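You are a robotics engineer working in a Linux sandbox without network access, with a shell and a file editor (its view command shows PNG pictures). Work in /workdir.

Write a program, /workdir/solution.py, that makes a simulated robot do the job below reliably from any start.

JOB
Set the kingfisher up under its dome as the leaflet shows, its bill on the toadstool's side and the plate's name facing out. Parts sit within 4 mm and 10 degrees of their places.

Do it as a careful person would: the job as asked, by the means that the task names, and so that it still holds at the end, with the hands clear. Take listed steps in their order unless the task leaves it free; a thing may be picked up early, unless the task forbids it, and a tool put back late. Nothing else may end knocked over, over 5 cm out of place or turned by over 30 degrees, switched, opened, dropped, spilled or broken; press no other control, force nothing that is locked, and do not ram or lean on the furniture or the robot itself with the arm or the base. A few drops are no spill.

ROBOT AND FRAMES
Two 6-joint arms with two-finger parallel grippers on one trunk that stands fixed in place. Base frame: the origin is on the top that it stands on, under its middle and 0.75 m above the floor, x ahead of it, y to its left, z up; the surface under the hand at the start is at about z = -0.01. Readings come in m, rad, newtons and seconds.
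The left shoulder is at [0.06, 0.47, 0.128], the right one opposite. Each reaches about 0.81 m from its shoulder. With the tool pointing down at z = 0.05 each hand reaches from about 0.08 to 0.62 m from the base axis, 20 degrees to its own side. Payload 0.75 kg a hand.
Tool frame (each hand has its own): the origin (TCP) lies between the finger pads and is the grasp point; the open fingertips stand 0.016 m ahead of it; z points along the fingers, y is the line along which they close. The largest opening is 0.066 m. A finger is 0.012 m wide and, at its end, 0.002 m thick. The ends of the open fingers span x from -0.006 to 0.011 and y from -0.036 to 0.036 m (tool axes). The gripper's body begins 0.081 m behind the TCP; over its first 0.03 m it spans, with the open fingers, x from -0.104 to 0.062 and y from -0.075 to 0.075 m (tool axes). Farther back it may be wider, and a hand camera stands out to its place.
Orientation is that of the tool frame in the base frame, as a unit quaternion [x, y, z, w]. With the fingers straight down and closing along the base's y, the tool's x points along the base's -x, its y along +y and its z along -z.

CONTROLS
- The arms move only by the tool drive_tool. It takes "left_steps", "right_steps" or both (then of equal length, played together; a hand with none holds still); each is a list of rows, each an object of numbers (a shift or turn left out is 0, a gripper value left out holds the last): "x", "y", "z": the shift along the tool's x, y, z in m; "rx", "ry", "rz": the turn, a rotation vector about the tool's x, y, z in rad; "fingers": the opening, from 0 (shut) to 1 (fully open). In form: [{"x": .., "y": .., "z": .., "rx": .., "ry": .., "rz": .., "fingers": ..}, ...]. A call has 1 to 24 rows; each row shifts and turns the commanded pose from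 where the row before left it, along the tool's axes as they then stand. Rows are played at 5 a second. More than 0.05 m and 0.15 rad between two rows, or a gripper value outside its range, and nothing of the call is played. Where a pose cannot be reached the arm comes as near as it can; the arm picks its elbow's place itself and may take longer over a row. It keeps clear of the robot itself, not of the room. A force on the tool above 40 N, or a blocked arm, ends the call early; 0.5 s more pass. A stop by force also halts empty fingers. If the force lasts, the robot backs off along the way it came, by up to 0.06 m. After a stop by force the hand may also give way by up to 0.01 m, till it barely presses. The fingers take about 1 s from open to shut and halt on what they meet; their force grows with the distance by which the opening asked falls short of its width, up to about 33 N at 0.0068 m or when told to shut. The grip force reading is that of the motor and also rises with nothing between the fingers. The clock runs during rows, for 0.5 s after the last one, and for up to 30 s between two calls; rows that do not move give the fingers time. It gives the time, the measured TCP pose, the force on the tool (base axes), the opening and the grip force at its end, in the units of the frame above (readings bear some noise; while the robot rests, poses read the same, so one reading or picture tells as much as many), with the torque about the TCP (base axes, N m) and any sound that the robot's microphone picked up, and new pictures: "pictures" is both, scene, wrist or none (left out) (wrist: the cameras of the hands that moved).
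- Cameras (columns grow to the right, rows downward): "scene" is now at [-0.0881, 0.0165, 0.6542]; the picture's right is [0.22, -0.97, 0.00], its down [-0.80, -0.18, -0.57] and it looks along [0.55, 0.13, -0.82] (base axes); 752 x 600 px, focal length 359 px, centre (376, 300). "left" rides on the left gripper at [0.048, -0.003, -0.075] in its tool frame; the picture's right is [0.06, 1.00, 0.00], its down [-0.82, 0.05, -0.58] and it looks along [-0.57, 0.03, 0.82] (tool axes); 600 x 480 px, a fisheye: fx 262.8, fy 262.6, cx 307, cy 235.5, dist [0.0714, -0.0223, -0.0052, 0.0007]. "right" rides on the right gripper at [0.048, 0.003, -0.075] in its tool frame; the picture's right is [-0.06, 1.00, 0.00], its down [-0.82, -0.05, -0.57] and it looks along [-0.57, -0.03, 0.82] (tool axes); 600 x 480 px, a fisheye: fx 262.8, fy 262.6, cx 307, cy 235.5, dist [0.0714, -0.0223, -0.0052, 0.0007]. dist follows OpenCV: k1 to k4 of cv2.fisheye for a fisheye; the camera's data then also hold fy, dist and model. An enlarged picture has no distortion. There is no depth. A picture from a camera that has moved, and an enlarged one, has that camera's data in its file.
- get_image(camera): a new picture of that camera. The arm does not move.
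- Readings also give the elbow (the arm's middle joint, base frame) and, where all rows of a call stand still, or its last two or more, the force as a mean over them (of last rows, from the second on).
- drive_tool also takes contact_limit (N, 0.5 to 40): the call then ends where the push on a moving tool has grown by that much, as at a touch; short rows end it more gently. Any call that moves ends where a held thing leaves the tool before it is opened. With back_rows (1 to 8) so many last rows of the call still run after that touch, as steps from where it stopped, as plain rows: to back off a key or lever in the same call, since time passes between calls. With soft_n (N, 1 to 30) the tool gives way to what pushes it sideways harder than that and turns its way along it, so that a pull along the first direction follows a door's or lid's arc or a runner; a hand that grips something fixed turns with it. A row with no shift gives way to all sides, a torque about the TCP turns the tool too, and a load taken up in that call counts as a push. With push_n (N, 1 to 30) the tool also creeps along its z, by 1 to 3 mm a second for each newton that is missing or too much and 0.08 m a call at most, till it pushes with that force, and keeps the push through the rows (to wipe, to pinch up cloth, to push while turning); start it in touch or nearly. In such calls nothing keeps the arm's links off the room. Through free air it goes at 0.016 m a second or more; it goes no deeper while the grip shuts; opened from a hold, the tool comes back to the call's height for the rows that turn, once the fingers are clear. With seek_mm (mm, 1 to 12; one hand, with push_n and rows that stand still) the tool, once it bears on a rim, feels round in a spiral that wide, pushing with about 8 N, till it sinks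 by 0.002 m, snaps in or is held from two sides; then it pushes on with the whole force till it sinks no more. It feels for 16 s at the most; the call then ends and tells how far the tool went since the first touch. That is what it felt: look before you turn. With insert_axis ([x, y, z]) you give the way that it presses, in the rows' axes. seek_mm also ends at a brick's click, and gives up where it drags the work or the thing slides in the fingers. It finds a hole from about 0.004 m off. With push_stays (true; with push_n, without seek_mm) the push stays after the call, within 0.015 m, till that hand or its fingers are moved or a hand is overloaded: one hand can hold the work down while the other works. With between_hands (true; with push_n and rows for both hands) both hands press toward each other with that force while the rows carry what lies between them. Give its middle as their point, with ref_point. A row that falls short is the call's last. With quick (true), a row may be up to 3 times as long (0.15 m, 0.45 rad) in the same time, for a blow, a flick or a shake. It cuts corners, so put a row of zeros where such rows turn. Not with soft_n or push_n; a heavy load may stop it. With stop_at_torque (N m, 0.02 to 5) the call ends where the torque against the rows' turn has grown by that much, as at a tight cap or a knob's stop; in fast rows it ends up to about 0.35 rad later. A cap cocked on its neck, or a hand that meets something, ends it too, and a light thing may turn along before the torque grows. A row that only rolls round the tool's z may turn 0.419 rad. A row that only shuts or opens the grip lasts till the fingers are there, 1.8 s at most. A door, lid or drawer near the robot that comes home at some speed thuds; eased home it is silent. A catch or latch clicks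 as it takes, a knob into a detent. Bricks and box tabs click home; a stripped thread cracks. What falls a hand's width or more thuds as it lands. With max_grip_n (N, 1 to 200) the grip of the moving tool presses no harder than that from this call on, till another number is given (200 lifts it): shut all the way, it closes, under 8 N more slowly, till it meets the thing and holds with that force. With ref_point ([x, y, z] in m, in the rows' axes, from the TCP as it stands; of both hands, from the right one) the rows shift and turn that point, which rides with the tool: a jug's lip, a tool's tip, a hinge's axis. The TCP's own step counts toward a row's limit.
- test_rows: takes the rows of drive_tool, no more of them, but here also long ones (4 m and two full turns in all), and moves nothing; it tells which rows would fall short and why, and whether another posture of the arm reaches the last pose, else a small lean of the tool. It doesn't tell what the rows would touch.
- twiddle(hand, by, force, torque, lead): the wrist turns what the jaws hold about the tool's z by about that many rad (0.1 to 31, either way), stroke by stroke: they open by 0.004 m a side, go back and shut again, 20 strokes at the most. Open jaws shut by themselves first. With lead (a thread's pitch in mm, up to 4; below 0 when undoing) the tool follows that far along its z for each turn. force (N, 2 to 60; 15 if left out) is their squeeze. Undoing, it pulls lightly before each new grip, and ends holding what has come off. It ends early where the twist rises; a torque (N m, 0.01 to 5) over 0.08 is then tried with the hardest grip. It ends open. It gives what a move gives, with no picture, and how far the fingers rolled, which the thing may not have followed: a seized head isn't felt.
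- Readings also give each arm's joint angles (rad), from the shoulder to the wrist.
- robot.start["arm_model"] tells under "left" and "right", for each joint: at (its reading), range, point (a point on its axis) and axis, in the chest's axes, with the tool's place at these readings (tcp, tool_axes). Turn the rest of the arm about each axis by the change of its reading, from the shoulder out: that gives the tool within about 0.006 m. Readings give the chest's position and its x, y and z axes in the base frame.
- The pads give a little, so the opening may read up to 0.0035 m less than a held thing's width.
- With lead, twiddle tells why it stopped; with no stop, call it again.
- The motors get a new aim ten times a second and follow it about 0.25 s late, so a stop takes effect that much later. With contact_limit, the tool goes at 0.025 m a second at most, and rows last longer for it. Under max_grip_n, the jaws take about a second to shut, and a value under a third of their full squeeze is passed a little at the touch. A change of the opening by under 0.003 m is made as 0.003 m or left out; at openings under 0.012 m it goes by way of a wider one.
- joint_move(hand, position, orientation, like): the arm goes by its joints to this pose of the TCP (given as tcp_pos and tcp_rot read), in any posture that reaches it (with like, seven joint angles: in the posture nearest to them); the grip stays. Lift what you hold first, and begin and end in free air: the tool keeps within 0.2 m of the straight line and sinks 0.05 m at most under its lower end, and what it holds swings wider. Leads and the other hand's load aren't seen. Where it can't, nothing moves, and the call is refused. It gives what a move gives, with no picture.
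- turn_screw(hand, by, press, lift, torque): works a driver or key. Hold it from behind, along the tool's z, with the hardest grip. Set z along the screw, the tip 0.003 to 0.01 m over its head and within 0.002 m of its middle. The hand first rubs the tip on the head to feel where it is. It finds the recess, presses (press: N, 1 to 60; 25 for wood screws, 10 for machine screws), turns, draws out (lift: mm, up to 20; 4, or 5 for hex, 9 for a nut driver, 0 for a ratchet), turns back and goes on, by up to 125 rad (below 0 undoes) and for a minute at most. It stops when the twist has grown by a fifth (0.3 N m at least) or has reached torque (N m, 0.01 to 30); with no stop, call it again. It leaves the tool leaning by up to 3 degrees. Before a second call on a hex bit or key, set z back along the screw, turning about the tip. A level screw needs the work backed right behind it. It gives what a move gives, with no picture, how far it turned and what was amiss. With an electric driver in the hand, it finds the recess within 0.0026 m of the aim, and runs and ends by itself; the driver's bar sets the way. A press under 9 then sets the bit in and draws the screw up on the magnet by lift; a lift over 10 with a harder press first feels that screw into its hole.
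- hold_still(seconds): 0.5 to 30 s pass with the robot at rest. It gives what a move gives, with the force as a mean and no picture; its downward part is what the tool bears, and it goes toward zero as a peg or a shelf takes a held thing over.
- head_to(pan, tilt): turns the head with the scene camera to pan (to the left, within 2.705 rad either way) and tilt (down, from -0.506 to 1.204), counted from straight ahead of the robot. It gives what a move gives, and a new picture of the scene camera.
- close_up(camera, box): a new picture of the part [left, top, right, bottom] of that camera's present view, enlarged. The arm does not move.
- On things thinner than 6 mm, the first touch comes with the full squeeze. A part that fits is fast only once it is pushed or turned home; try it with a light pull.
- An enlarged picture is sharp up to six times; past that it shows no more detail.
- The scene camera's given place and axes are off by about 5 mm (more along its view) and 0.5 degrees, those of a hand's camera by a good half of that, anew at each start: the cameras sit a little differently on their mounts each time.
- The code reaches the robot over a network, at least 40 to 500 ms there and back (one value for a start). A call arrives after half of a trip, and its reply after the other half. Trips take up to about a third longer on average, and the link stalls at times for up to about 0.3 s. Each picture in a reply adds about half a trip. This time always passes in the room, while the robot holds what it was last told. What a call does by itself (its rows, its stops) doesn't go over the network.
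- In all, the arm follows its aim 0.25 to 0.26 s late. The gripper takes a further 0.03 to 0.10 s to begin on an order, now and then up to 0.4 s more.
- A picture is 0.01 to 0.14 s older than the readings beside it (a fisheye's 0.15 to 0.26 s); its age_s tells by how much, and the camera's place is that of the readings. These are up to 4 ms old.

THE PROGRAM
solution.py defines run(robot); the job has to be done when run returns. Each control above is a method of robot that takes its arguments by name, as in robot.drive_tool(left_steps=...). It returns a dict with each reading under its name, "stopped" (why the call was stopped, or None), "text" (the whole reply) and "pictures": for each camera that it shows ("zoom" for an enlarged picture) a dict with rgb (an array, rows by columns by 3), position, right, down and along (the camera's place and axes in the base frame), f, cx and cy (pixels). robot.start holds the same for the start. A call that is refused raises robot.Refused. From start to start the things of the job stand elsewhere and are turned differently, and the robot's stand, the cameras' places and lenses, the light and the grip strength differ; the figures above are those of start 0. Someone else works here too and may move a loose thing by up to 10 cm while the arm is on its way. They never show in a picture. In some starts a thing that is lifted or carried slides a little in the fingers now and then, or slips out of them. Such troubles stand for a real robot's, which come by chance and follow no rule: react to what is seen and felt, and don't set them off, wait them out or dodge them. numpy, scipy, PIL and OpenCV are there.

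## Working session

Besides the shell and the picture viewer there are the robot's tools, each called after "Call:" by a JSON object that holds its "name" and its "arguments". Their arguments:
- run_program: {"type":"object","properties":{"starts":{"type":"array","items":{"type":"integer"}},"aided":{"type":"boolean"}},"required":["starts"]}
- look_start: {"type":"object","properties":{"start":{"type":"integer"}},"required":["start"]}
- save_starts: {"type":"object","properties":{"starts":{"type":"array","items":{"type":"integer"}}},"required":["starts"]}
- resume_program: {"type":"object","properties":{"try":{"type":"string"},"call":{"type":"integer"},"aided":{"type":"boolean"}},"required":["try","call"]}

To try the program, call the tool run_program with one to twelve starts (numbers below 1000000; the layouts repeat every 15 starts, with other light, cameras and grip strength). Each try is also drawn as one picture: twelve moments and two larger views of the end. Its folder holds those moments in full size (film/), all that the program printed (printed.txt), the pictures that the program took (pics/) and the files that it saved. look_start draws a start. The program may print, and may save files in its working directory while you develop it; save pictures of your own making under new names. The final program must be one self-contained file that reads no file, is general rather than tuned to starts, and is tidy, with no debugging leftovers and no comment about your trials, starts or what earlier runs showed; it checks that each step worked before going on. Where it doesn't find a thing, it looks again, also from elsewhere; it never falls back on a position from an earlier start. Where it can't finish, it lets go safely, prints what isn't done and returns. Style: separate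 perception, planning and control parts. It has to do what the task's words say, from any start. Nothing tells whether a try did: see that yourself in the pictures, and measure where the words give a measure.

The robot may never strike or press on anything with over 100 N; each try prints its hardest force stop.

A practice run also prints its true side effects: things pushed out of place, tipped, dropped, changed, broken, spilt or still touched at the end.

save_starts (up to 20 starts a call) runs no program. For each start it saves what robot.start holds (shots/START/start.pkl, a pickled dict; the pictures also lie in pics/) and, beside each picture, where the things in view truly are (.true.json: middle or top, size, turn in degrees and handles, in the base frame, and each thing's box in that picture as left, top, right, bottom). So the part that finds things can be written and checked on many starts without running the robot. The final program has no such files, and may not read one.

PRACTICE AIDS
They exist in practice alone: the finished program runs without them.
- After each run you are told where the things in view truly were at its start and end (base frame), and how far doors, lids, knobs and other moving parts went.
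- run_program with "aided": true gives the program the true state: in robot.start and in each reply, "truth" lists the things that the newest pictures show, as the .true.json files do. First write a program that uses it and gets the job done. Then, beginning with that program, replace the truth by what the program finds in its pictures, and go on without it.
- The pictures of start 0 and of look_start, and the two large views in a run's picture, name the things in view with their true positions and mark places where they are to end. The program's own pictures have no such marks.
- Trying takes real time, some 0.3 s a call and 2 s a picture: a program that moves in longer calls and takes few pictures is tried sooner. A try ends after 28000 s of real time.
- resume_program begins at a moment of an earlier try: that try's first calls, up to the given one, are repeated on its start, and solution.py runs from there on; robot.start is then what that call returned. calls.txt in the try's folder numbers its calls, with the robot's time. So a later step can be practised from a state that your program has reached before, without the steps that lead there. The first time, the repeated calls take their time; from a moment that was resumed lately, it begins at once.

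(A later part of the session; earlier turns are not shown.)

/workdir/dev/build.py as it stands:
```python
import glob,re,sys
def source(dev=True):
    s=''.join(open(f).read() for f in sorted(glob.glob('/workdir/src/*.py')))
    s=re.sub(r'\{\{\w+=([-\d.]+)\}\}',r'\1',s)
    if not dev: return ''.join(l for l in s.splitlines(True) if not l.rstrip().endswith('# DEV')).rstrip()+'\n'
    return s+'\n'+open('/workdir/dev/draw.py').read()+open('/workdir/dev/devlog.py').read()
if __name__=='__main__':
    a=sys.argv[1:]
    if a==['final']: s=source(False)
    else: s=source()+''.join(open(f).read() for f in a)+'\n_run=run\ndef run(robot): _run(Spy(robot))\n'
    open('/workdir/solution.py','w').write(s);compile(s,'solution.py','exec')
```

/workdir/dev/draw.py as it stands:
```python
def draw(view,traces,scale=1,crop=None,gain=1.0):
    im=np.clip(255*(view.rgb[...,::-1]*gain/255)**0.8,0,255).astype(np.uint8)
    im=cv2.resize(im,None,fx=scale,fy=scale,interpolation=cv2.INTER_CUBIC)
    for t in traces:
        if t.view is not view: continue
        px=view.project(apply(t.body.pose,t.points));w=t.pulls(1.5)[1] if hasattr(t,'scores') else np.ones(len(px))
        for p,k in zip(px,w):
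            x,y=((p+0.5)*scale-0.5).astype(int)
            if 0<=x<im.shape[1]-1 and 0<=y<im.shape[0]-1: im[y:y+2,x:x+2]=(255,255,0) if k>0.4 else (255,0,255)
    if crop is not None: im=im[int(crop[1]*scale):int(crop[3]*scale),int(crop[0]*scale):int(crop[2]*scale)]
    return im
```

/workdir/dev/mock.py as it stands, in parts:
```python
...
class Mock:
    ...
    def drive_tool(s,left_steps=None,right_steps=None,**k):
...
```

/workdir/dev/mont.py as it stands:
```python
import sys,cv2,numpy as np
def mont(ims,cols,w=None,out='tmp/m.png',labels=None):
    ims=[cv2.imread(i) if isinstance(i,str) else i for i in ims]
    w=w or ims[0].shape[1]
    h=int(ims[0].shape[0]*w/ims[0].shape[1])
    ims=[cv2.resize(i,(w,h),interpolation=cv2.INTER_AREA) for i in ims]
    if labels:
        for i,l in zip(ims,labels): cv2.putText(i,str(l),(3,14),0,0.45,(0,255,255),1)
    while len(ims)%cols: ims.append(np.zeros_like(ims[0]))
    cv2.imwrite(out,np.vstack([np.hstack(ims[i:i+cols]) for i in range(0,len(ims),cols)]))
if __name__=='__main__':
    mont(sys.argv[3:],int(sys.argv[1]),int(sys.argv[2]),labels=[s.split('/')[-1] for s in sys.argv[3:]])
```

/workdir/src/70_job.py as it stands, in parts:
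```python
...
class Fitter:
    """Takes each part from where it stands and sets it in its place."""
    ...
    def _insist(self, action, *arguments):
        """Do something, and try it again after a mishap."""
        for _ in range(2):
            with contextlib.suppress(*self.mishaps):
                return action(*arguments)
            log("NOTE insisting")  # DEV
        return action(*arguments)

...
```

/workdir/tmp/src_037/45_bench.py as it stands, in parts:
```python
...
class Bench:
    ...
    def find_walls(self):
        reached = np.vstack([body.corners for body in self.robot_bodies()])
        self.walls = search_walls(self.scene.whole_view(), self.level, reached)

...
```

```bash
cd /workdir; for s in 90 1007 1001; do echo == $s; cut -c1-260 runs/042_start$s/log.txt | head -14; tr '\n' ';' < runs/042_start$s/calls.txt; echo; ls runs/042_start$s/film | tr '\n' ' '; echo; done; python3 dev/mont.py 4 400 runs/042_start90/film/0[0-7]*.png runs/042_start1007/film/0[0-7]*.png
```

```text
== 90
~[2 2s] route 30.00 0.19
[3 5s] REPLY drive_tool {'stopped': 'stopped in row 9 (right hand): the arm was blocked; the commanded pose is now the measured one', 'stops so far': 1, 'stopped in row 9 (right hand)': 'the arm was blocked; the commanded pose is now the measured one'}
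[3 5s] NOTE insisting
[4 6s] REPLY joint_move {'stops so far': 1}
~[4 6s] route 30.00 0.20
[5 9s] REPLY drive_tool {'stops so far': 1}
~[5 9s] route 30.00 0.29
[6 13s] REPLY drive_tool {'stops so far': 1}
[7 14s] REPLY joint_move {'stops so far': 1}
[8 14s] fingers [np.float64(0.83), np.float64(0.71)] [ 44.8   4.4 -73.2]
[9 15s] REPLY joint_move {'stops so far': 1}
~[9 15s] route 30.00 0.29
[10 17s] REPLY drive_tool {'stops so far': 1}
~[10 17s] route 30.00 0.30
1 0.3 s get_image;2 1.9 s joint_move;3 4.8 s drive_tool;4 6.4 s joint_move;5 8.6 s drive_tool;6 13.3 s drive_tool;7 14.1 s joint_move;8 14.3 s close_up;9 15.2 s joint_move;10 16.7 s drive_tool;11 19.5 s drive_tool;12 20.4 s joint_move;13 20.4 s close_up;14 20.7 s get_image;15 21.0 s close_up;16 22.0 s close_up;17 23.0 s close_up;18 27.4 s close_up;
00_0s.png 01_0s.png 02_0s.png 03_6s.png 04_13s.png 05_13s.png 06_20s.png 07_20s.png 08_21s.png 09_27s.png 10_27s.png 11_27s.png 
== 1007
~[2 2s] route 30.00 0.19
~[3 4s] route 27.59 0.29
[6 8s] fingers [np.float64(0.83), np.float64(0.84)] [ 46.6   2.8 -74.8]
~[7 10s] route 30.00 0.29
~[8 11s] route 30.00 0.30
[11 15s] fingers [np.float64(0.82), np.float64(0.81)] [ 45.2  -4.8 -71. ]
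~[12 15s]     best_fit plinth [0.75, 0.03]
~[13 15s]     best_fit plinth [0.88, 0.77, 0.78, 0.71]
[13 15s] plinth [303.7 148.4  24.6   0.1   0.1 -90.4] [('plinth', 0.88)]
~[13 15s]     best_fit groundwork block [0.0, 0.74, 0.62, 0.37, 0.35]
~[14 15s]     best_fit groundwork block [0.87, 0.59, 0.59]
[14 15s] groundwork block [383.3 355.6  18.7   0.4  -0.1 -90.7] [('groundwork block', 0.88), ('bulrush', 0.84), ('bulrush', 0.87), ('toadstool', 0.65)]
~[14 15s]     best_fit bird block [0.0, 0.65, 0.38]
~[15 15s]     best_fit bird block [0.82, 0.38, 0.38]
1 0.3 s get_image;2 1.8 s joint_move;3 4.1 s drive_tool;4 7.3 s drive_tool;5 8.3 s joint_move;6 8.6 s close_up;7 9.7 s joint_move;8 11.3 s drive_tool;9 13.8 s drive_tool;10 14.8 s joint_move;11 15.0 s close_up;12 15.5 s get_image;13 15.9 s close_up;14 17.1 s close_up;15 18.3 s close_up;16 22.6 s close_up;
00_0s.png 01_0s.png 02_0s.png 03_7s.png 04_7s.png 05_14s.png 06_14s.png 07_15s.png 08_15s.png 09_23s.png 10_23s.png 11_23s.png 
== 1001
~[2 2s] route 30.00 0.21
~[3 4s] route 30.00 0.29
[6 10s] fingers [np.float64(0.83), np.float64(0.82)] [ 46.2   3.5 -76.6]
~[7 12s] route 30.00 0.33
~[8 13s] route 30.00 0.31
[11 17s] fingers [np.float64(0.85), np.float64(0.84)] [ 51.1  -3.2 -78.8]
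~[12 17s]     best_fit plinth [0.73, -0.0]
~[13 17s]     best_fit plinth [0.87, 0.75, 0.78, 0.7]
[13 17s] plinth [289.9 155.   24.3   0.4   0.2 -84.3] [('plinth', 0.87)]
~[13 17s]     best_fit groundwork block [0.03, 0.74, 0.61, 0.42, 0.49]
~[14 17s]     best_fit groundwork block [0.88, 0.57, 0.57]
[14 17s] groundwork block [345.6 361.5  19.3   0.8   0.  -87.4] [('groundwork block', 0.89), ('bulrush', 0.86), ('bulrush', 0.85), ('toadstool', 0.66)]
~[14 17s]     best_fit bird block [0.0, 0.68, 0.45]
~[15 17s]     best_fit bird block [0.84, 0.36, 0.36]
1 0.5 s get_image;2 2.2 s joint_move;3 4.5 s drive_tool;4 8.8 s drive_tool;5 9.9 s joint_move;6 10.3 s close_up;7 11.6 s joint_move;8 13.3 s drive_tool;9 15.6 s drive_tool;10 16.7 s joint_move;11 17.1 s close_up;12 17.7 s get_image;13 18.4 s close_up;14 19.8 s close_up;15 21.2 s close_up;16 25.9 s close_up;
00_0s.png 01_0s.png 02_0s.png 03_9s.png 04_9s.png 05_16s.png 06_16s.png 07_18s.png 08_18s.png 09_26s.png 10_26s.png 11_26s.png 
```

View /workdir/tmp/m.png

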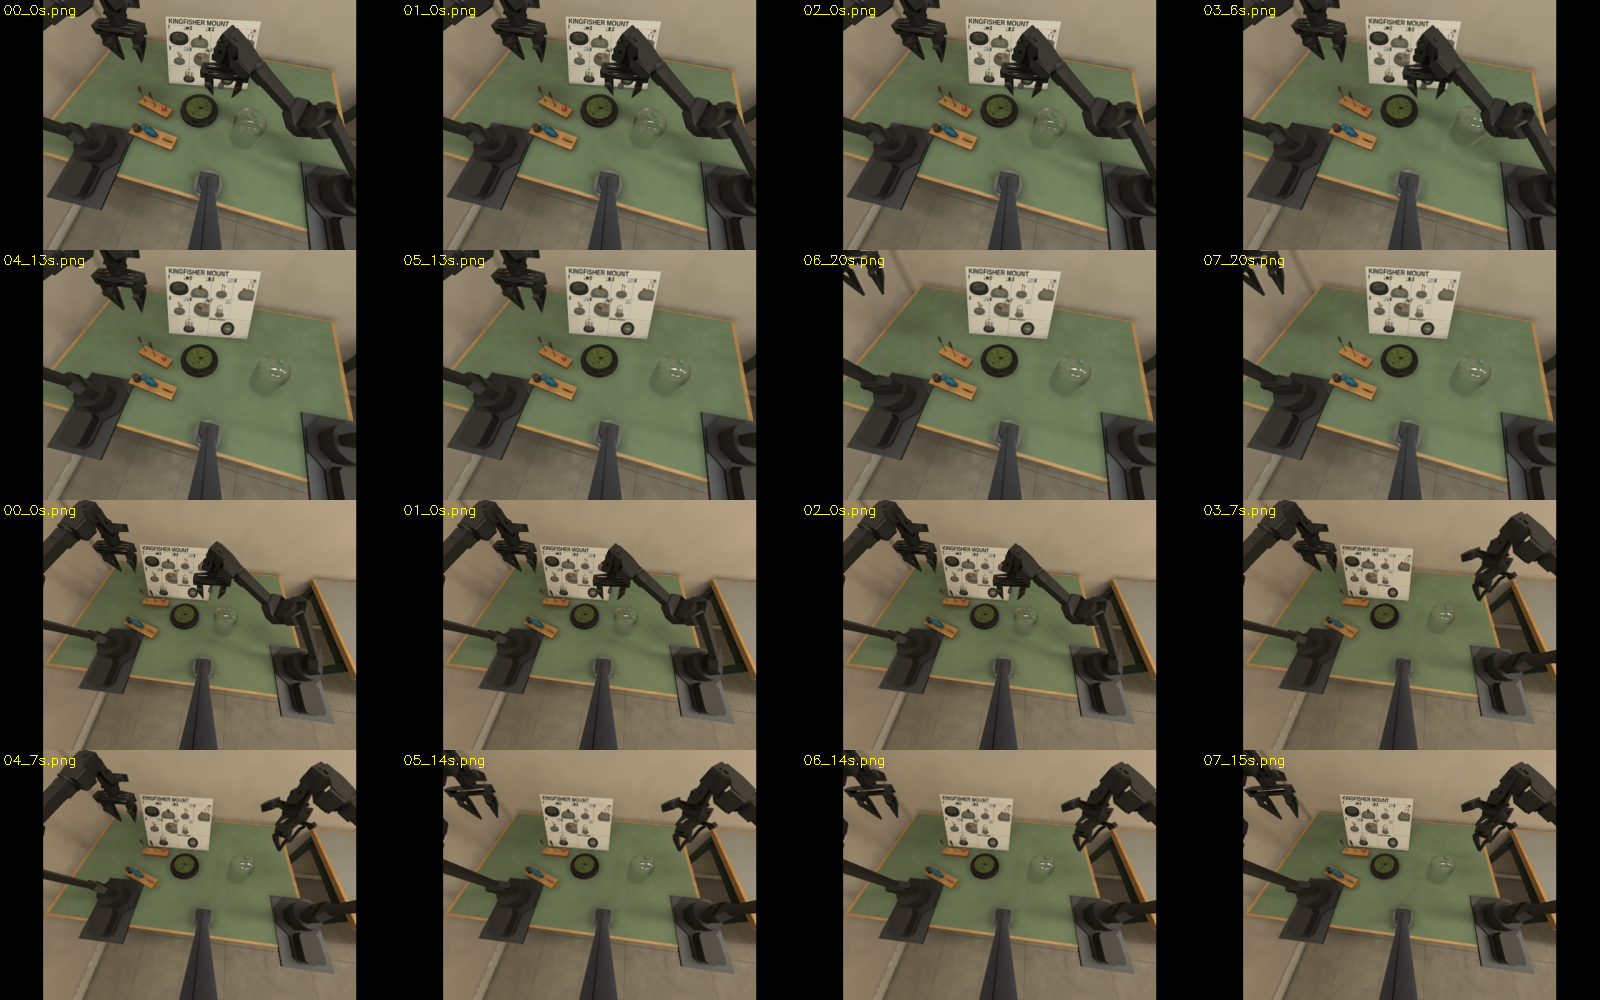

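```bash
cd /workdir; cat > dev/exp8.py <<'E'
class Loud:
    def __init__(s, robot): s._r = robot; s.start = robot.start; s.Refused = robot.Refused
    def __getattr__(s, name):
        def f(**k):
            if name == 'drive_tool':
                rows = k['right_steps']
                for i in range(0, len(rows), 2):
                    r = s._r.drive_tool(right_steps=rows[i:i + 2], pictures='both')
                    print(name, r['right_tcp_pos'], np.array(r['right_joint angles'])[[0, 1, 3, 5]], r['right_contact_force'], r['stopped'])
                    if r['stopped']: break
                return r
            r = getattr(s._r, name)(**k)
            print(name, np.round(k.get('position', 0), 3), np.round(k.get('like', 0), 3), r['right_tcp_pos'], np.array(r['right_joint angles'])[[0, 1, 3, 5]], r['right_contact_force'], r['stopped'])
            return r
        return f
def run(robot):
    fitter = Fitter(Loud(robot))
    fitter.bench.find_walls()
    fitter.hand = fitter.bench.hands[1]
    fitter._insist(fitter._rise)
E
python3 dev/build.py dev/exp8.py
```

```text
(no output)
```

Call:
{"name": "run_program", "arguments": {"starts": [90,1007,1001]}}

```text
start 90: the program crashed; ended at 0 s after 1 calls; force stops 0; side effects: none; picture: runs/043_start90/film.png
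truly, at the start (base frame, m): stump middle [0.17, 0.345, 0.024], turned -101.0 degrees; bulrush middle [0.326, 0.369, 0.058], turned -109.0 degrees; bulrush middle [0.306, 0.312, 0.058], turned -109.0 degrees; toadstool middle [0.287, 0.255, 0.025], turned -109.0 degrees; wired kingfisher middle [0.159, 0.287, 0.043], turned -101.0 degrees; kingfisher plate middle [0.142, 0.197, 0.02], turned -101.0 degrees; knobbed dome middle [0.246, -0.123, 0.086], turned -120.0 degrees; mossy plinth middle [0.335, 0.099, 0.006], turned -94.0 degrees; groundwork block middle [0.306, 0.312, 0.003], turned -109.0 degrees; bird block middle [0.156, 0.271, 0.003], turned -101.0 degrees; kingfisher leaflet middle [0.595, 0.097, 0.124], turned -84.0 degrees
truly, at the end (base frame, m): stump middle [0.17, 0.345, 0.024], turned -101.0 degrees; bulrush middle [0.326, 0.369, 0.058], turned -109.0 degrees; bulrush middle [0.306, 0.312, 0.058], turned -109.0 degrees; toadstool middle [0.287, 0.255, 0.025], turned -109.0 degrees; wired kingfisher middle [0.159, 0.287, 0.043], turned -101.0 degrees; kingfisher plate middle [0.142, 0.197, 0.02], turned -101.0 degrees; knobbed dome middle [0.246, -0.123, 0.086], turned -120.0 degrees; mossy plinth middle [0.335, 0.099, 0.006], turned -94.0 degrees; groundwork block middle [0.306, 0.312, 0.003], turned -109.0 degrees; bird block middle [0.156, 0.271, 0.003], turned -101.0 degrees; kingfisher leaflet middle [0.595, 0.097, 0.124], turned -84.0 degrees
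Traceback (most recent call last):
  File "solution.py", line 2268, in run
    def run(robot): _run(Spy(robot))
                    ~~~~^^^^^^^^^^^^
  File "solution.py", line 2263, in run
    fitter.bench.find_walls()
    ~~~~~~~~~~~~~~~~~~~~~~~^^
  File "solution.py", line 1172, in find_walls
    self.walls = search_walls(self.scene.whole_view(), self.level, reached)
                              ~~~~~~~~~~~~~~~~~~~~~^^
  File "solution.py", line 1010, in whole_view
    picture = self.robot.get_image(camera=self.name)["pictures"][self.name]
              ~~~~~~~~~~~~~~~~~~~~^^^^^^^^^^^^^^^^^^
  File "solution.py", line 2258, in f
    print(name, np.round(k.get('position', 0), 3), np.round(k.get('like', 0), 3), r['right_tcp_pos'], np.array(r['right_joint angles'])[[0, 1, 3, 5]], r['right_contact_force'], r['stopped'])
                                                                                  ~^^^^^^^^^^^^^^^^^
KeyError: 'right_tcp_pos'

start 1007: the program crashed; ended at 1 s after 1 calls; force stops 0; side effects: none; picture: runs/043_start1007/film.png
truly, at the start (base frame, m): stump middle [0.216, 0.459, 0.026], turned -110.0 degrees; bulrush middle [0.382, 0.413, 0.06], turned -91.0 degrees; bulrush middle [0.381, 0.353, 0.06], turned -91.0 degrees; toadstool middle [0.38, 0.293, 0.027], turned -91.0 degrees; wired kingfisher middle [0.196, 0.404, 0.045], turned -110.0 degrees; kingfisher plate middle [0.164, 0.319, 0.022], turned -110.0 degrees; knobbed dome middle [0.259, -0.097, 0.088], turned -64.0 degrees; mossy plinth middle [0.302, 0.146, 0.008], turned -90.0 degrees; groundwork block middle [0.381, 0.353, 0.005], turned -91.0 degrees; bird block middle [0.19, 0.389, 0.005], turned -110.0 degrees; kingfisher leaflet middle [0.539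, 0.218, 0.126], turned -89.0 degrees
truly, at the end (base frame, m): stump middle [0.216, 0.459, 0.026], turned -110.0 degrees; bulrush middle [0.382, 0.413, 0.06], turned -91.0 degrees; bulrush middle [0.381, 0.353, 0.06], turned -91.0 degrees; toadstool middle [0.38, 0.293, 0.027], turned -91.0 degrees; wired kingfisher middle [0.196, 0.404, 0.045], turned -110.0 degrees; kingfisher plate middle [0.164, 0.319, 0.022], turned -110.0 degrees; knobbed dome middle [0.259, -0.097, 0.088], turned -64.0 degrees; mossy plinth middle [0.302, 0.146, 0.008], turned -90.0 degrees; groundwork block middle [0.381, 0.353, 0.005], turned -91.0 degrees; bird block middle [0.19, 0.389, 0.005], turned -110.0 degrees; kingfisher leaflet middle [0.539, 0.218, 0.126], turned -89.0 degrees
Traceback (most recent call last):
  File "solution.py", line 2268, in run
    def run(robot): _run(Spy(robot))
                    ~~~~^^^^^^^^^^^^
  File "solution.py", line 2263, in run
    fitter.bench.find_walls()
    ~~~~~~~~~~~~~~~~~~~~~~~^^
  File "solution.py", line 1172, in find_walls
    self.walls = search_walls(self.scene.whole_view(), self.level, reached)
                              ~~~~~~~~~~~~~~~~~~~~~^^
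  File "solution.py", line 1010, in whole_view
    picture = self.robot.get_image(camera=self.name)["pictures"][self.name]
              ~~~~~~~~~~~~~~~~~~~~^^^^^^^^^^^^^^^^^^
  File "solution.py", line 2258, in f
    print(name, np.round(k.get('position', 0), 3), np.round(k.get('like', 0), 3), r['right_tcp_pos'], np.array(r['right_joint angles'])[[0, 1, 3, 5]], r['right_contact_force'], r['stopped'])
                                                                                  ~^^^^^^^^^^^^^^^^^
KeyError: 'right_tcp_pos'

start 1001: the program crashed; ended at 1 s after 1 calls; force stops 0; side effects: none; picture: runs/043_start1001/film.png
truly, at the start (base frame, m): stump middle [0.205, 0.464, 0.024], turned -82.0 degrees; bulrush middle [0.336, 0.423, 0.059], turned -87.0 degrees; bulrush middle [0.339, 0.363, 0.059], turned -87.0 degrees; toadstool middle [0.341, 0.303, 0.025], turned -87.0 degrees; wired kingfisher middle [0.213, 0.406, 0.044], turned -82.0 degrees; kingfisher plate middle [0.225, 0.315, 0.02], turned -82.0 degrees; knobbed dome middle [0.284, -0.04, 0.086], turned -81.0 degrees; mossy plinth middle [0.284, 0.156, 0.007], turned -84.0 degrees; groundwork block middle [0.339, 0.363, 0.004], turned -87.0 degrees; bird block middle [0.215, 0.39, 0.004], turned -82.0 degrees; kingfisher leaflet middle [0.593, 0.25, 0.124], turned -79.0 degrees
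truly, at the end (base frame, m): stump middle [0.205, 0.464, 0.024], turned -82.0 degrees; bulrush middle [0.336, 0.423, 0.059], turned -87.0 degrees; bulrush middle [0.339, 0.363, 0.059], turned -87.0 degrees; toadstool middle [0.341, 0.303, 0.025], turned -87.0 degrees; wired kingfisher middle [0.213, 0.406, 0.044], turned -82.0 degrees; kingfisher plate middle [0.225, 0.315, 0.02], turned -82.0 degrees; knobbed dome middle [0.284, -0.04, 0.086], turned -81.0 degrees; mossy plinth middle [0.284, 0.156, 0.007], turned -84.0 degrees; groundwork block middle [0.339, 0.363, 0.004], turned -87.0 degrees; bird block middle [0.215, 0.39, 0.004], turned -82.0 degrees; kingfisher leaflet middle [0.593, 0.25, 0.124], turned -79.0 degrees
Traceback (most recent call last):
  File "solution.py", line 2268, in run
    def run(robot): _run(Spy(robot))
                    ~~~~^^^^^^^^^^^^
  File "solution.py", line 2263, in run
    fitter.bench.find_walls()
    ~~~~~~~~~~~~~~~~~~~~~~~^^
  File "solution.py", line 1172, in find_walls
    self.walls = search_walls(self.scene.whole_view(), self.level, reached)
                              ~~~~~~~~~~~~~~~~~~~~~^^
  File "solution.py", line 1010, in whole_view
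    picture = self.robot.get_image(camera=self.name)["pictures"][self.name]
              ~~~~~~~~~~~~~~~~~~~~^^^^^^^^^^^^^^^^^^
  File "solution.py", line 2258, in f
    print(name, np.round(k.get('position', 0), 3), np.round(k.get('like', 0), 3), r['right_tcp_pos'], np.array(r['right_joint angles'])[[0, 1, 3, 5]], r['right_contact_force'], r['stopped'])
                                                                                  ~^^^^^^^^^^^^^^^^^
KeyError: 'right_tcp_pos'
```

```bash
cd /workdir; sed -i "s/^            print(name, np.round/            if name == 'joint_move': print(name, np.round/" dev/exp8.py; python3 dev/build.py dev/exp8.py
```

```text
(no output)
```

Call:
{"name": "run_program", "arguments": {"starts": [90,1007,1001]}}

```text
start 90: the program crashed; ended at 17 s after 13 calls; force stops 0; side effects: none; picture: runs/044_start90/film.png
truly, at the start (base frame, m): stump middle [0.17, 0.345, 0.024], turned -101.0 degrees; bulrush middle [0.326, 0.369, 0.058], turned -109.0 degrees; bulrush middle [0.306, 0.312, 0.058], turned -109.0 degrees; toadstool middle [0.287, 0.255, 0.025], turned -109.0 degrees; wired kingfisher middle [0.159, 0.287, 0.043], turned -101.0 degrees; kingfisher plate middle [0.142, 0.197, 0.02], turned -101.0 degrees; knobbed dome middle [0.246, -0.123, 0.086], turned -120.0 degrees; mossy plinth middle [0.335, 0.099, 0.006], turned -94.0 degrees; groundwork block middle [0.306, 0.312, 0.003], turned -109.0 degrees; bird block middle [0.156, 0.271, 0.003], turned -101.0 degrees; kingfisher leaflet middle [0.595, 0.097, 0.124], turned -84.0 degrees
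truly, at the end (base frame, m): stump middle [0.17, 0.345, 0.024], turned -101.0 degrees; bulrush middle [0.326, 0.369, 0.058], turned -109.0 degrees; bulrush middle [0.306, 0.312, 0.058], turned -109.0 degrees; toadstool middle [0.287, 0.255, 0.025], turned -109.0 degrees; wired kingfisher middle [0.159, 0.287, 0.043], turned -101.0 degrees; kingfisher plate middle [0.142, 0.197, 0.02], turned -101.0 degrees; knobbed dome middle [0.246, -0.123, 0.086], turned -120.0 degrees; mossy plinth middle [0.335, 0.099, 0.006], turned -94.0 degrees; groundwork block middle [0.306, 0.312, 0.003], turned -109.0 degrees; bird block middle [0.156, 0.271, 0.003], turned -101.0 degrees; kingfisher leaflet middle [0.595, 0.097, 0.124], turned -84.0 degrees
): the arm was blocked; the commanded pose is now the measured one
joint_move [ 0.3 -0.   0.2] [ 1.1  0.7  0.   0.6 -0.   1.9  1.1] [0.2863, -0.0007, 0.2057] [1.1 1.  0.  2.2] [4.1, 8.6, 7.6] None
drive_tool [0.286, -0.0007, 0.2061] [1.1 1.  0.  2.2] [2.2, 5.2, 1.2] None
drive_tool [0.2853, -0.0031, 0.2207] [1.1 1.  0.  2.2] [0.4, 2.2, -3.4] None
drive_tool [0.2861, -0.0029, 0.2172] [1.1 1.  0.  2.2] [-3.0, -7.0, -6.5] stopped in row 2 (right hand): the arm was blocked; the commanded pose is now the measured one
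joint_move [ 0.3 -0.   0.2] [ 1.1  0.7  0.   0.6 -0.   1.9  1.1] [0.287, -0.0016, 0.2067] [1.1 1.  0.  2.2] [4.4, 9.6, 6.4] None
drive_tool [0.2871, -0.0017, 0.2071] [1.1 1.  0.  2.2] [3.3, 5.0, 2.4] None
drive_tool [0.2858, -0.0044, 0.2253] [1.1 0.9 0.  2.2] [1.3, 2.2, -3.6] None
drive_tool [0.2867, -0.0038, 0.2206] [1.1 0.9 0.  2.2] [-2.7, -6.9, -6.0] stopped in row 2 (right hand): the arm was blocked; the commanded pose is now the measured one
Traceback (most recent call last):
  File "solution.py", line 2268, in run
    def run(robot): _run(Spy(robot))
                    ~~~~^^^^^^^^^^^^
  File "solution.py", line 2265, in run
    fitter._insist(fitter._rise)
    ~~~~~~~~~~~~~~^^^^^^^^^^^^^^
  File "solution.py", line 1956, in _insist
    return action(*arguments)
  File "solution.py", line 1961, in _rise
    self._travel(raised(self.hand.pose, max(ABOVE_ALL - self.hand.pose[2, 3], 0)))
    ~~~~~~~~~~~~^^^^^^^^^^^^^^^^^^^^^^^^^^^^^^^^^^^^^^^^^^^^^^^^^^^^^^^^^^^^^^^^^^
  File "solution.py", line 1995, in _travel
    self.arm.follow(route, 0.03 if self.load is None else 0.02)
    ~~~~~~~~~~~~~~~^^^^^^^^^^^^^^^^^^^^^^^^^^^^^^^^^^^^^^^^^^^^
  File "solution.py", line 1794, in follow
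    self._play([posture + self._friction(posture)[0] + self.trim.mean(0) for posture in path[1:]], rests=2)
    ~~~~~~~~~~^^^^^^^^^^^^^^^^^^^^^^^^^^^^^^^^^^^^^^^^^^^^^^^^^^^^^^^^^^^^^^^^^^^^^^^^^^^^^^^^^^^^^^^^^^^^^
  File "solution.py", line 1863, in _play
    self._note(reply)
    ~~~~~~~~~~^^^^^^^
  File "solution.py", line 1870, in _note
    raise Failure("the arm was stopped: " + (reply["stopped"] or "out of reach"))
<run_path>.Failure: the arm was stopped: stopped in row 2 (right hand): the arm was blocked; the commanded pose is now the measured one

start 1007: the program ran to its end; ended at 17 s after 13 calls; force stops 0; side effects: none; picture: runs/044_start1007/film.png
truly, at the start (base frame, m): stump middle [0.216, 0.459, 0.026], turned -110.0 degrees; bulrush middle [0.382, 0.413, 0.06], turned -91.0 degrees; bulrush middle [0.381, 0.353, 0.06], turned -91.0 degrees; toadstool middle [0.38, 0.293, 0.027], turned -91.0 degrees; wired kingfisher middle [0.196, 0.404, 0.045], turned -110.0 degrees; kingfisher plate middle [0.164, 0.319, 0.022], turned -110.0 degrees; knobbed dome middle [0.259, -0.097, 0.088], turned -64.0 degrees; mossy plinth middle [0.302, 0.146, 0.008], turned -90.0 degrees; groundwork block middle [0.381, 0.353, 0.005], turned -91.0 degrees; bird block middle [0.19, 0.389, 0.005], turned -110.0 degrees; kingfisher leaflet middle [0.539, 0.218, 0.126], turned -89.0 degrees
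truly, at the end (base frame, m): stump middle [0.216, 0.459, 0.026], turned -110.0 degrees; bulrush middle [0.382, 0.413, 0.06], turned -91.0 degrees; bulrush middle [0.381, 0.353, 0.06], turned -91.0 degrees; toadstool middle [0.38, 0.293, 0.027], turned -91.0 degrees; wired kingfisher middle [0.196, 0.404, 0.045], turned -110.0 degrees; kingfisher plate middle [0.164, 0.319, 0.022], turned -110.0 degrees; knobbed dome middle [0.259, -0.097, 0.088], turned -64.0 degrees; groundwork block middle [0.381, 0.353, 0.005], turned -91.0 degrees; bird block middle [0.19, 0.389, 0.005], turned -110.0 degrees; kingfisher leaflet middle [0.539, 0.218, 0.126], turned -89.0 degrees; mossy plinth middle [0.302, 0.146, 0.008], turned -90.0 degrees
joint_move [ 0.3 -0.   0.2] [1.1 0.6 0.  0.7 0.  1.8 1.1] [0.2855, -0.0088, 0.1895] [1.1 0.7 0.7 1.9] [8.8, 17.8, 5.3] None
drive_tool [0.2794, -0.0207, 0.2056] [1.1 0.6 0.7 1.9] [3.9, 7.8, 0.8] None
drive_tool [0.2673, -0.0447, 0.2494] [1.1 0.5 0.7 2. ] [-1.3, -2.8, -5.7] None
drive_tool [0.2533, -0.0729, 0.2947] [1.1 0.4 0.7 2. ] [2.4, 6.4, 2.1] None
drive_tool [0.2532, -0.0736, 0.2948] [1.1 0.4 0.7 2. ] [0.9, 1.2, -2.7] None
drive_tool [0.2619, -0.0901, 0.2951] [1.1 0.4 0.8 2. ] [7.1, 13.6, 7.7] None
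drive_tool [0.2698, -0.1349, 0.3032] [1.  0.3 1.  2. ] [6.2, 10.8, 6.0] None
drive_tool [0.273, -0.1808, 0.3094] [0.9 0.2 1.1 2.1] [6.3, 9.2, 5.2] None
drive_tool [0.2663, -0.2272, 0.3098] [0.9 0.  1.3 2.1] [5.8, 7.3, 6.3] None
drive_tool [0.256, -0.2719, 0.3077] [ 0.8 -0.1  1.4  2.1] [5.3, 6.1, 4.5] None
drive_tool [0.2558, -0.2725, 0.307] [ 0.8 -0.1  1.4  2.1] [6.0, 6.4, 5.0] None
joint_move [ 0.3 -0.3  0.3] [ 0.8 -0.1  0.   1.4  0.   2.1  0. ] [0.2561, -0.2729, 0.307] [ 0.8 -0.1  1.4  2.1] [2.8, 4.7, 0.6] None

start 1001: the program ran to its end; ended at 25 s after 16 calls; force stops 0; side effects: none; picture: runs/044_start1001/film.png
truly, at the start (base frame, m): stump middle [0.205, 0.464, 0.024], turned -82.0 degrees; bulrush middle [0.336, 0.423, 0.059], turned -87.0 degrees; bulrush middle [0.339, 0.363, 0.059], turned -87.0 degrees; toadstool middle [0.341, 0.303, 0.025], turned -87.0 degrees; wired kingfisher middle [0.213, 0.406, 0.044], turned -82.0 degrees; kingfisher plate middle [0.225, 0.315, 0.02], turned -82.0 degrees; knobbed dome middle [0.284, -0.04, 0.086], turned -81.0 degrees; mossy plinth middle [0.284, 0.156, 0.007], turned -84.0 degrees; groundwork block middle [0.339, 0.363, 0.004], turned -87.0 degrees; bird block middle [0.215, 0.39, 0.004], turned -82.0 degrees; kingfisher leaflet middle [0.593, 0.25, 0.124], turned -79.0 degrees
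truly, at the end (base frame, m): stump middle [0.205, 0.464, 0.024], turned -82.0 degrees; bulrush middle [0.336, 0.423, 0.059], turned -87.0 degrees; bulrush middle [0.339, 0.363, 0.059], turned -87.0 degrees; toadstool middle [0.341, 0.303, 0.025], turned -87.0 degrees; wired kingfisher middle [0.213, 0.406, 0.044], turned -82.0 degrees; kingfisher plate middle [0.225, 0.315, 0.02], turned -82.0 degrees; knobbed dome middle [0.283, -0.042, 0.086], turned -81.0 degrees; groundwork block middle [0.339, 0.363, 0.004], turned -87.0 degrees; bird block middle [0.215, 0.39, 0.004], turned -82.0 degrees; kingfisher leaflet middle [0.593, 0.25, 0.124], turned -79.0 degrees; mossy plinth middle [0.284, 0.156, 0.007], turned -84.0 degrees
joint_move [ 0.3 -0.   0.2] [1.1 0.6 0.  0.7 0.  1.8 1.1] [0.2848, -0.0093, 0.2037] [1.1 0.6 0.7 1.8] [5.2, 11.8, 9.6] None
drive_tool [0.2802, -0.019, 0.2175] [1.1 0.6 0.7 1.9] [0.0, 0.7, -4.2] None
drive_tool [0.2667, -0.0479, 0.2716] [1.1 0.5 0.7 2. ] [7.1, 14.5, 7.5] None
drive_tool [0.2586, -0.0648, 0.2943] [1.1 0.4 0.7 2. ] [7.5, 14.2, 7.0] None
drive_tool [0.2586, -0.0648, 0.2943] [1.1 0.4 0.7 2. ] [7.4, 14.2, 6.7] None
drive_tool [0.2779, -0.0829, 0.2926] [1.1 0.4 0.8 2. ] [7.0, 13.9, 7.6] None
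drive_tool [0.3101, -0.1311, 0.2984] [0.9 0.3 0.9 2. ] [8.5, 12.2, 7.8] None
drive_tool [0.3337, -0.1791, 0.3038] [0.8 0.3 0.9 2. ] [8.8, 9.5, 6.6] None
drive_tool [0.3458, -0.2321, 0.3074] [0.7 0.2 1.1 2. ] [9.9, 7.1, 6.0] None
drive_tool [0.3516, -0.2803, 0.3089] [0.6 0.1 1.1 2.1] [9.2, 6.0, 6.0] None
drive_tool [0.3483, -0.3293, 0.3095] [0.5 0.  1.3 2.1] [9.5, 4.5, 4.9] None
drive_tool [0.3377, -0.3737, 0.3091] [ 0.3 -0.   1.3  2.1] [8.6, 2.7, 4.1] None
drive_tool [0.3301, -0.3948, 0.3072] [ 0.3 -0.1  1.4  2.1] [8.5, 3.6, 4.4] None
drive_tool [0.3301, -0.3948, 0.3071] [ 0.3 -0.1  1.4  2.1] [8.5, 2.5, 4.6] None
joint_move [ 0.3 -0.4  0.3] [ 0.3 -0.1  0.   1.4  0.   2.1  0. ] [0.3297, -0.3966, 0.3065] [ 0.3 -0.1  1.4  2.1] [8.7, 3.2, 5.1] None
```

```bash
cd /workdir; head -8 runs/044_start90/printed.txt | cut -c1-200; python3 dev/mont.py 4 400 runs/044_start1001/pics/00[0-5]_right.png runs/044_start1001/pics/00[0-4]_scene.png; grep -n "ABOVE_ALL\|^KNOB" src/*.py; grep -n "def __init__" -A32 src/45_bench.py | head -70
```

```text
joint_move [ 0.3 -0.   0.2] [ 1.1  0.7  0.   0.6 -0.   1.8  1.1] [0.2881, 0.003, 0.196] [1.1 1.  0.  2.2] [4.7, 9.2, 7.6] None
drive_tool [0.2867, 0.0004, 0.1965] [1.1 1.  0.  2.2] [1.8, 4.8, -0.1] None
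drive_tool [0.2855, -0.0013, 0.2117] [1.1 1.  0.  2.2] [0.7, 2.4, -2.3] None
drive_tool [0.2855, -0.0026, 0.2163] [1.1 1.  0.  2.2] [-2.9, -6.3, -4.8] stopped in row 2 (right hand): the arm was blocked; the commanded pose is now the measured one
joint_move [ 0.3 -0.   0.2] [ 1.1  0.7  0.   0.6 -0.   1.9  1.1] [0.2863, -0.0007, 0.2057] [1.1 1.  0.  2.2] [4.1, 8.6, 7.6] None
drive_tool [0.286, -0.0007, 0.2061] [1.1 1.  0.  2.2] [2.2, 5.2, 1.2] None
drive_tool [0.2853, -0.0031, 0.2207] [1.1 1.  0.  2.2] [0.4, 2.2, -3.4] None
drive_tool [0.2861, -0.0029, 0.2172] [1.1 1.  0.  2.2] [-3.0, -7.0, -6.5] stopped in row 2 (right hand): the arm was blocked; the commanded pose is now the measured one
src/25_models.py:34:KNOB = 182.8
src/45_bench.py:9:KNOB_FIRST = [(1, dict(x=span(24, 0.8), y=span(24, 0.8), z=span(12, 4))),
src/55_plan.py:6:ABOVE_ALL = 300 * MM
src/55_plan.py:176:        poses = [upright(foot, np.sign(foot[1]) * heading * DEG) @ grasp((270, 0, ABOVE_ALL / MM), 0, tilt)
src/70_job.py:89:        self._travel(raised(self.hand.pose, max(ABOVE_ALL - self.hand.pose[2, 3], 0)))
20:    def __init__(self, name, shape, stock=None):
21-        super().__init__(name, shape)
22-        self.stock, self.homes, self.strayed, self.last_support = stock, {}, False, 1.0
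23-
24-    @property
25-    def held(self):
26-        return isinstance(self.rides_on, Hand)
27-
28-    @property
29-    def fallen(self):
30-        return self.rides_on is None and self.stock is not None
31-
32-    def stand_on(self, host, home):
33-        self.rides_on, self.local, self.homes[host], self.last_support = host, home, home, 1.0
34-        return self
35-
36-    def drop(self, level):
37-        """Take it to have fallen straight down, at least to a level."""
38-        self.ride_on(None)
39-        self.pose = raised(self.pose, min(level - self.bottom, 0))
40-
41-    def reverse(self):
42-        """Take it to face the other way."""
43-        self.local, self.strayed = self.local @ HALF_TURN, True
44-        if self.rides_on in self.homes:
45-            self.homes[self.rides_on] = self.homes[self.rides_on] @ HALF_TURN
46-
47-    def belief(self):
48-        if self.fallen:
49-            return Belief(self, 2, 10, pose_of(self.shape.centre))
50-        if self.held:
51-            return Belief(self, 1.5, 3, pose_of(self.shape.centre))
52-        if self.shape.clear:
--
60:    def __init__(self, robot):
61-        self.scene = Camera(robot, "scene")
62-        self.hands = [Hand(robot, side) for side in ("left", "right")]
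63-        self.level, self.walls, self.first_view = -10 * MM, np.zeros((0, 3)), None
64-        self.trunk = [Body("mast", mast_shape(self.scene.pose[:3, 3]))]
65-        self.trunk += [Body("pedestal", pedestal_shape(), pose_of(hand.kinematics.shoulder * (1, 1, 0)))
66-                       for hand in self.hands]
67-        self.plinth = Part("plinth", plinth_shape())
68-        self.blocks = [Part("groundwork block", block_shape(85, 25)), Part("bird block", block_shape(105, 30))]
69-        self.leaflet = Body("leaflet", leaflet_shape())
70-        self.dome = Part("dome", dome_shape())
71-
72-        def stocked(name, shape, block, x, lean=0):
73-            part = Part(name, shape, self.blocks[block])
74-            return part.stand_on(part.stock, pose_of((x * MM, 0, 0), (0, lean * DEG, 0)))
75-
76-        self.bulrushes = [stocked("bulrush", bulrush_shape(), 0, x) for x in (-60, 0)]
77-        self.toadstool = stocked("toadstool", toadstool_shape(), 0, 60)
78-        self.stump = stocked("stump", stump_shape(), 1, -75)
79-        self.bird = stocked("bird", bird_shape(), 1, -0.5, lean=-4)
80-        self.plate = stocked("plate", plate_shape(), 1, 75)
81-        self.parts = [self.stump, *self.bulrushes, self.toadstool, self.bird, self.plate]
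82-
83-    def things(self):
84-        return [self.plinth, *self.blocks, self.leaflet, self.dome, *self.parts]
85-
86-    def robot_bodies(self):
87-        return [body for hand in self.hands for body in hand.bodies()]
88-
89-    def riders(self, host):
90-        return [part for part in self.parts if host in part.chain()[1:]]
91-
92-    def find_walls(self):
```

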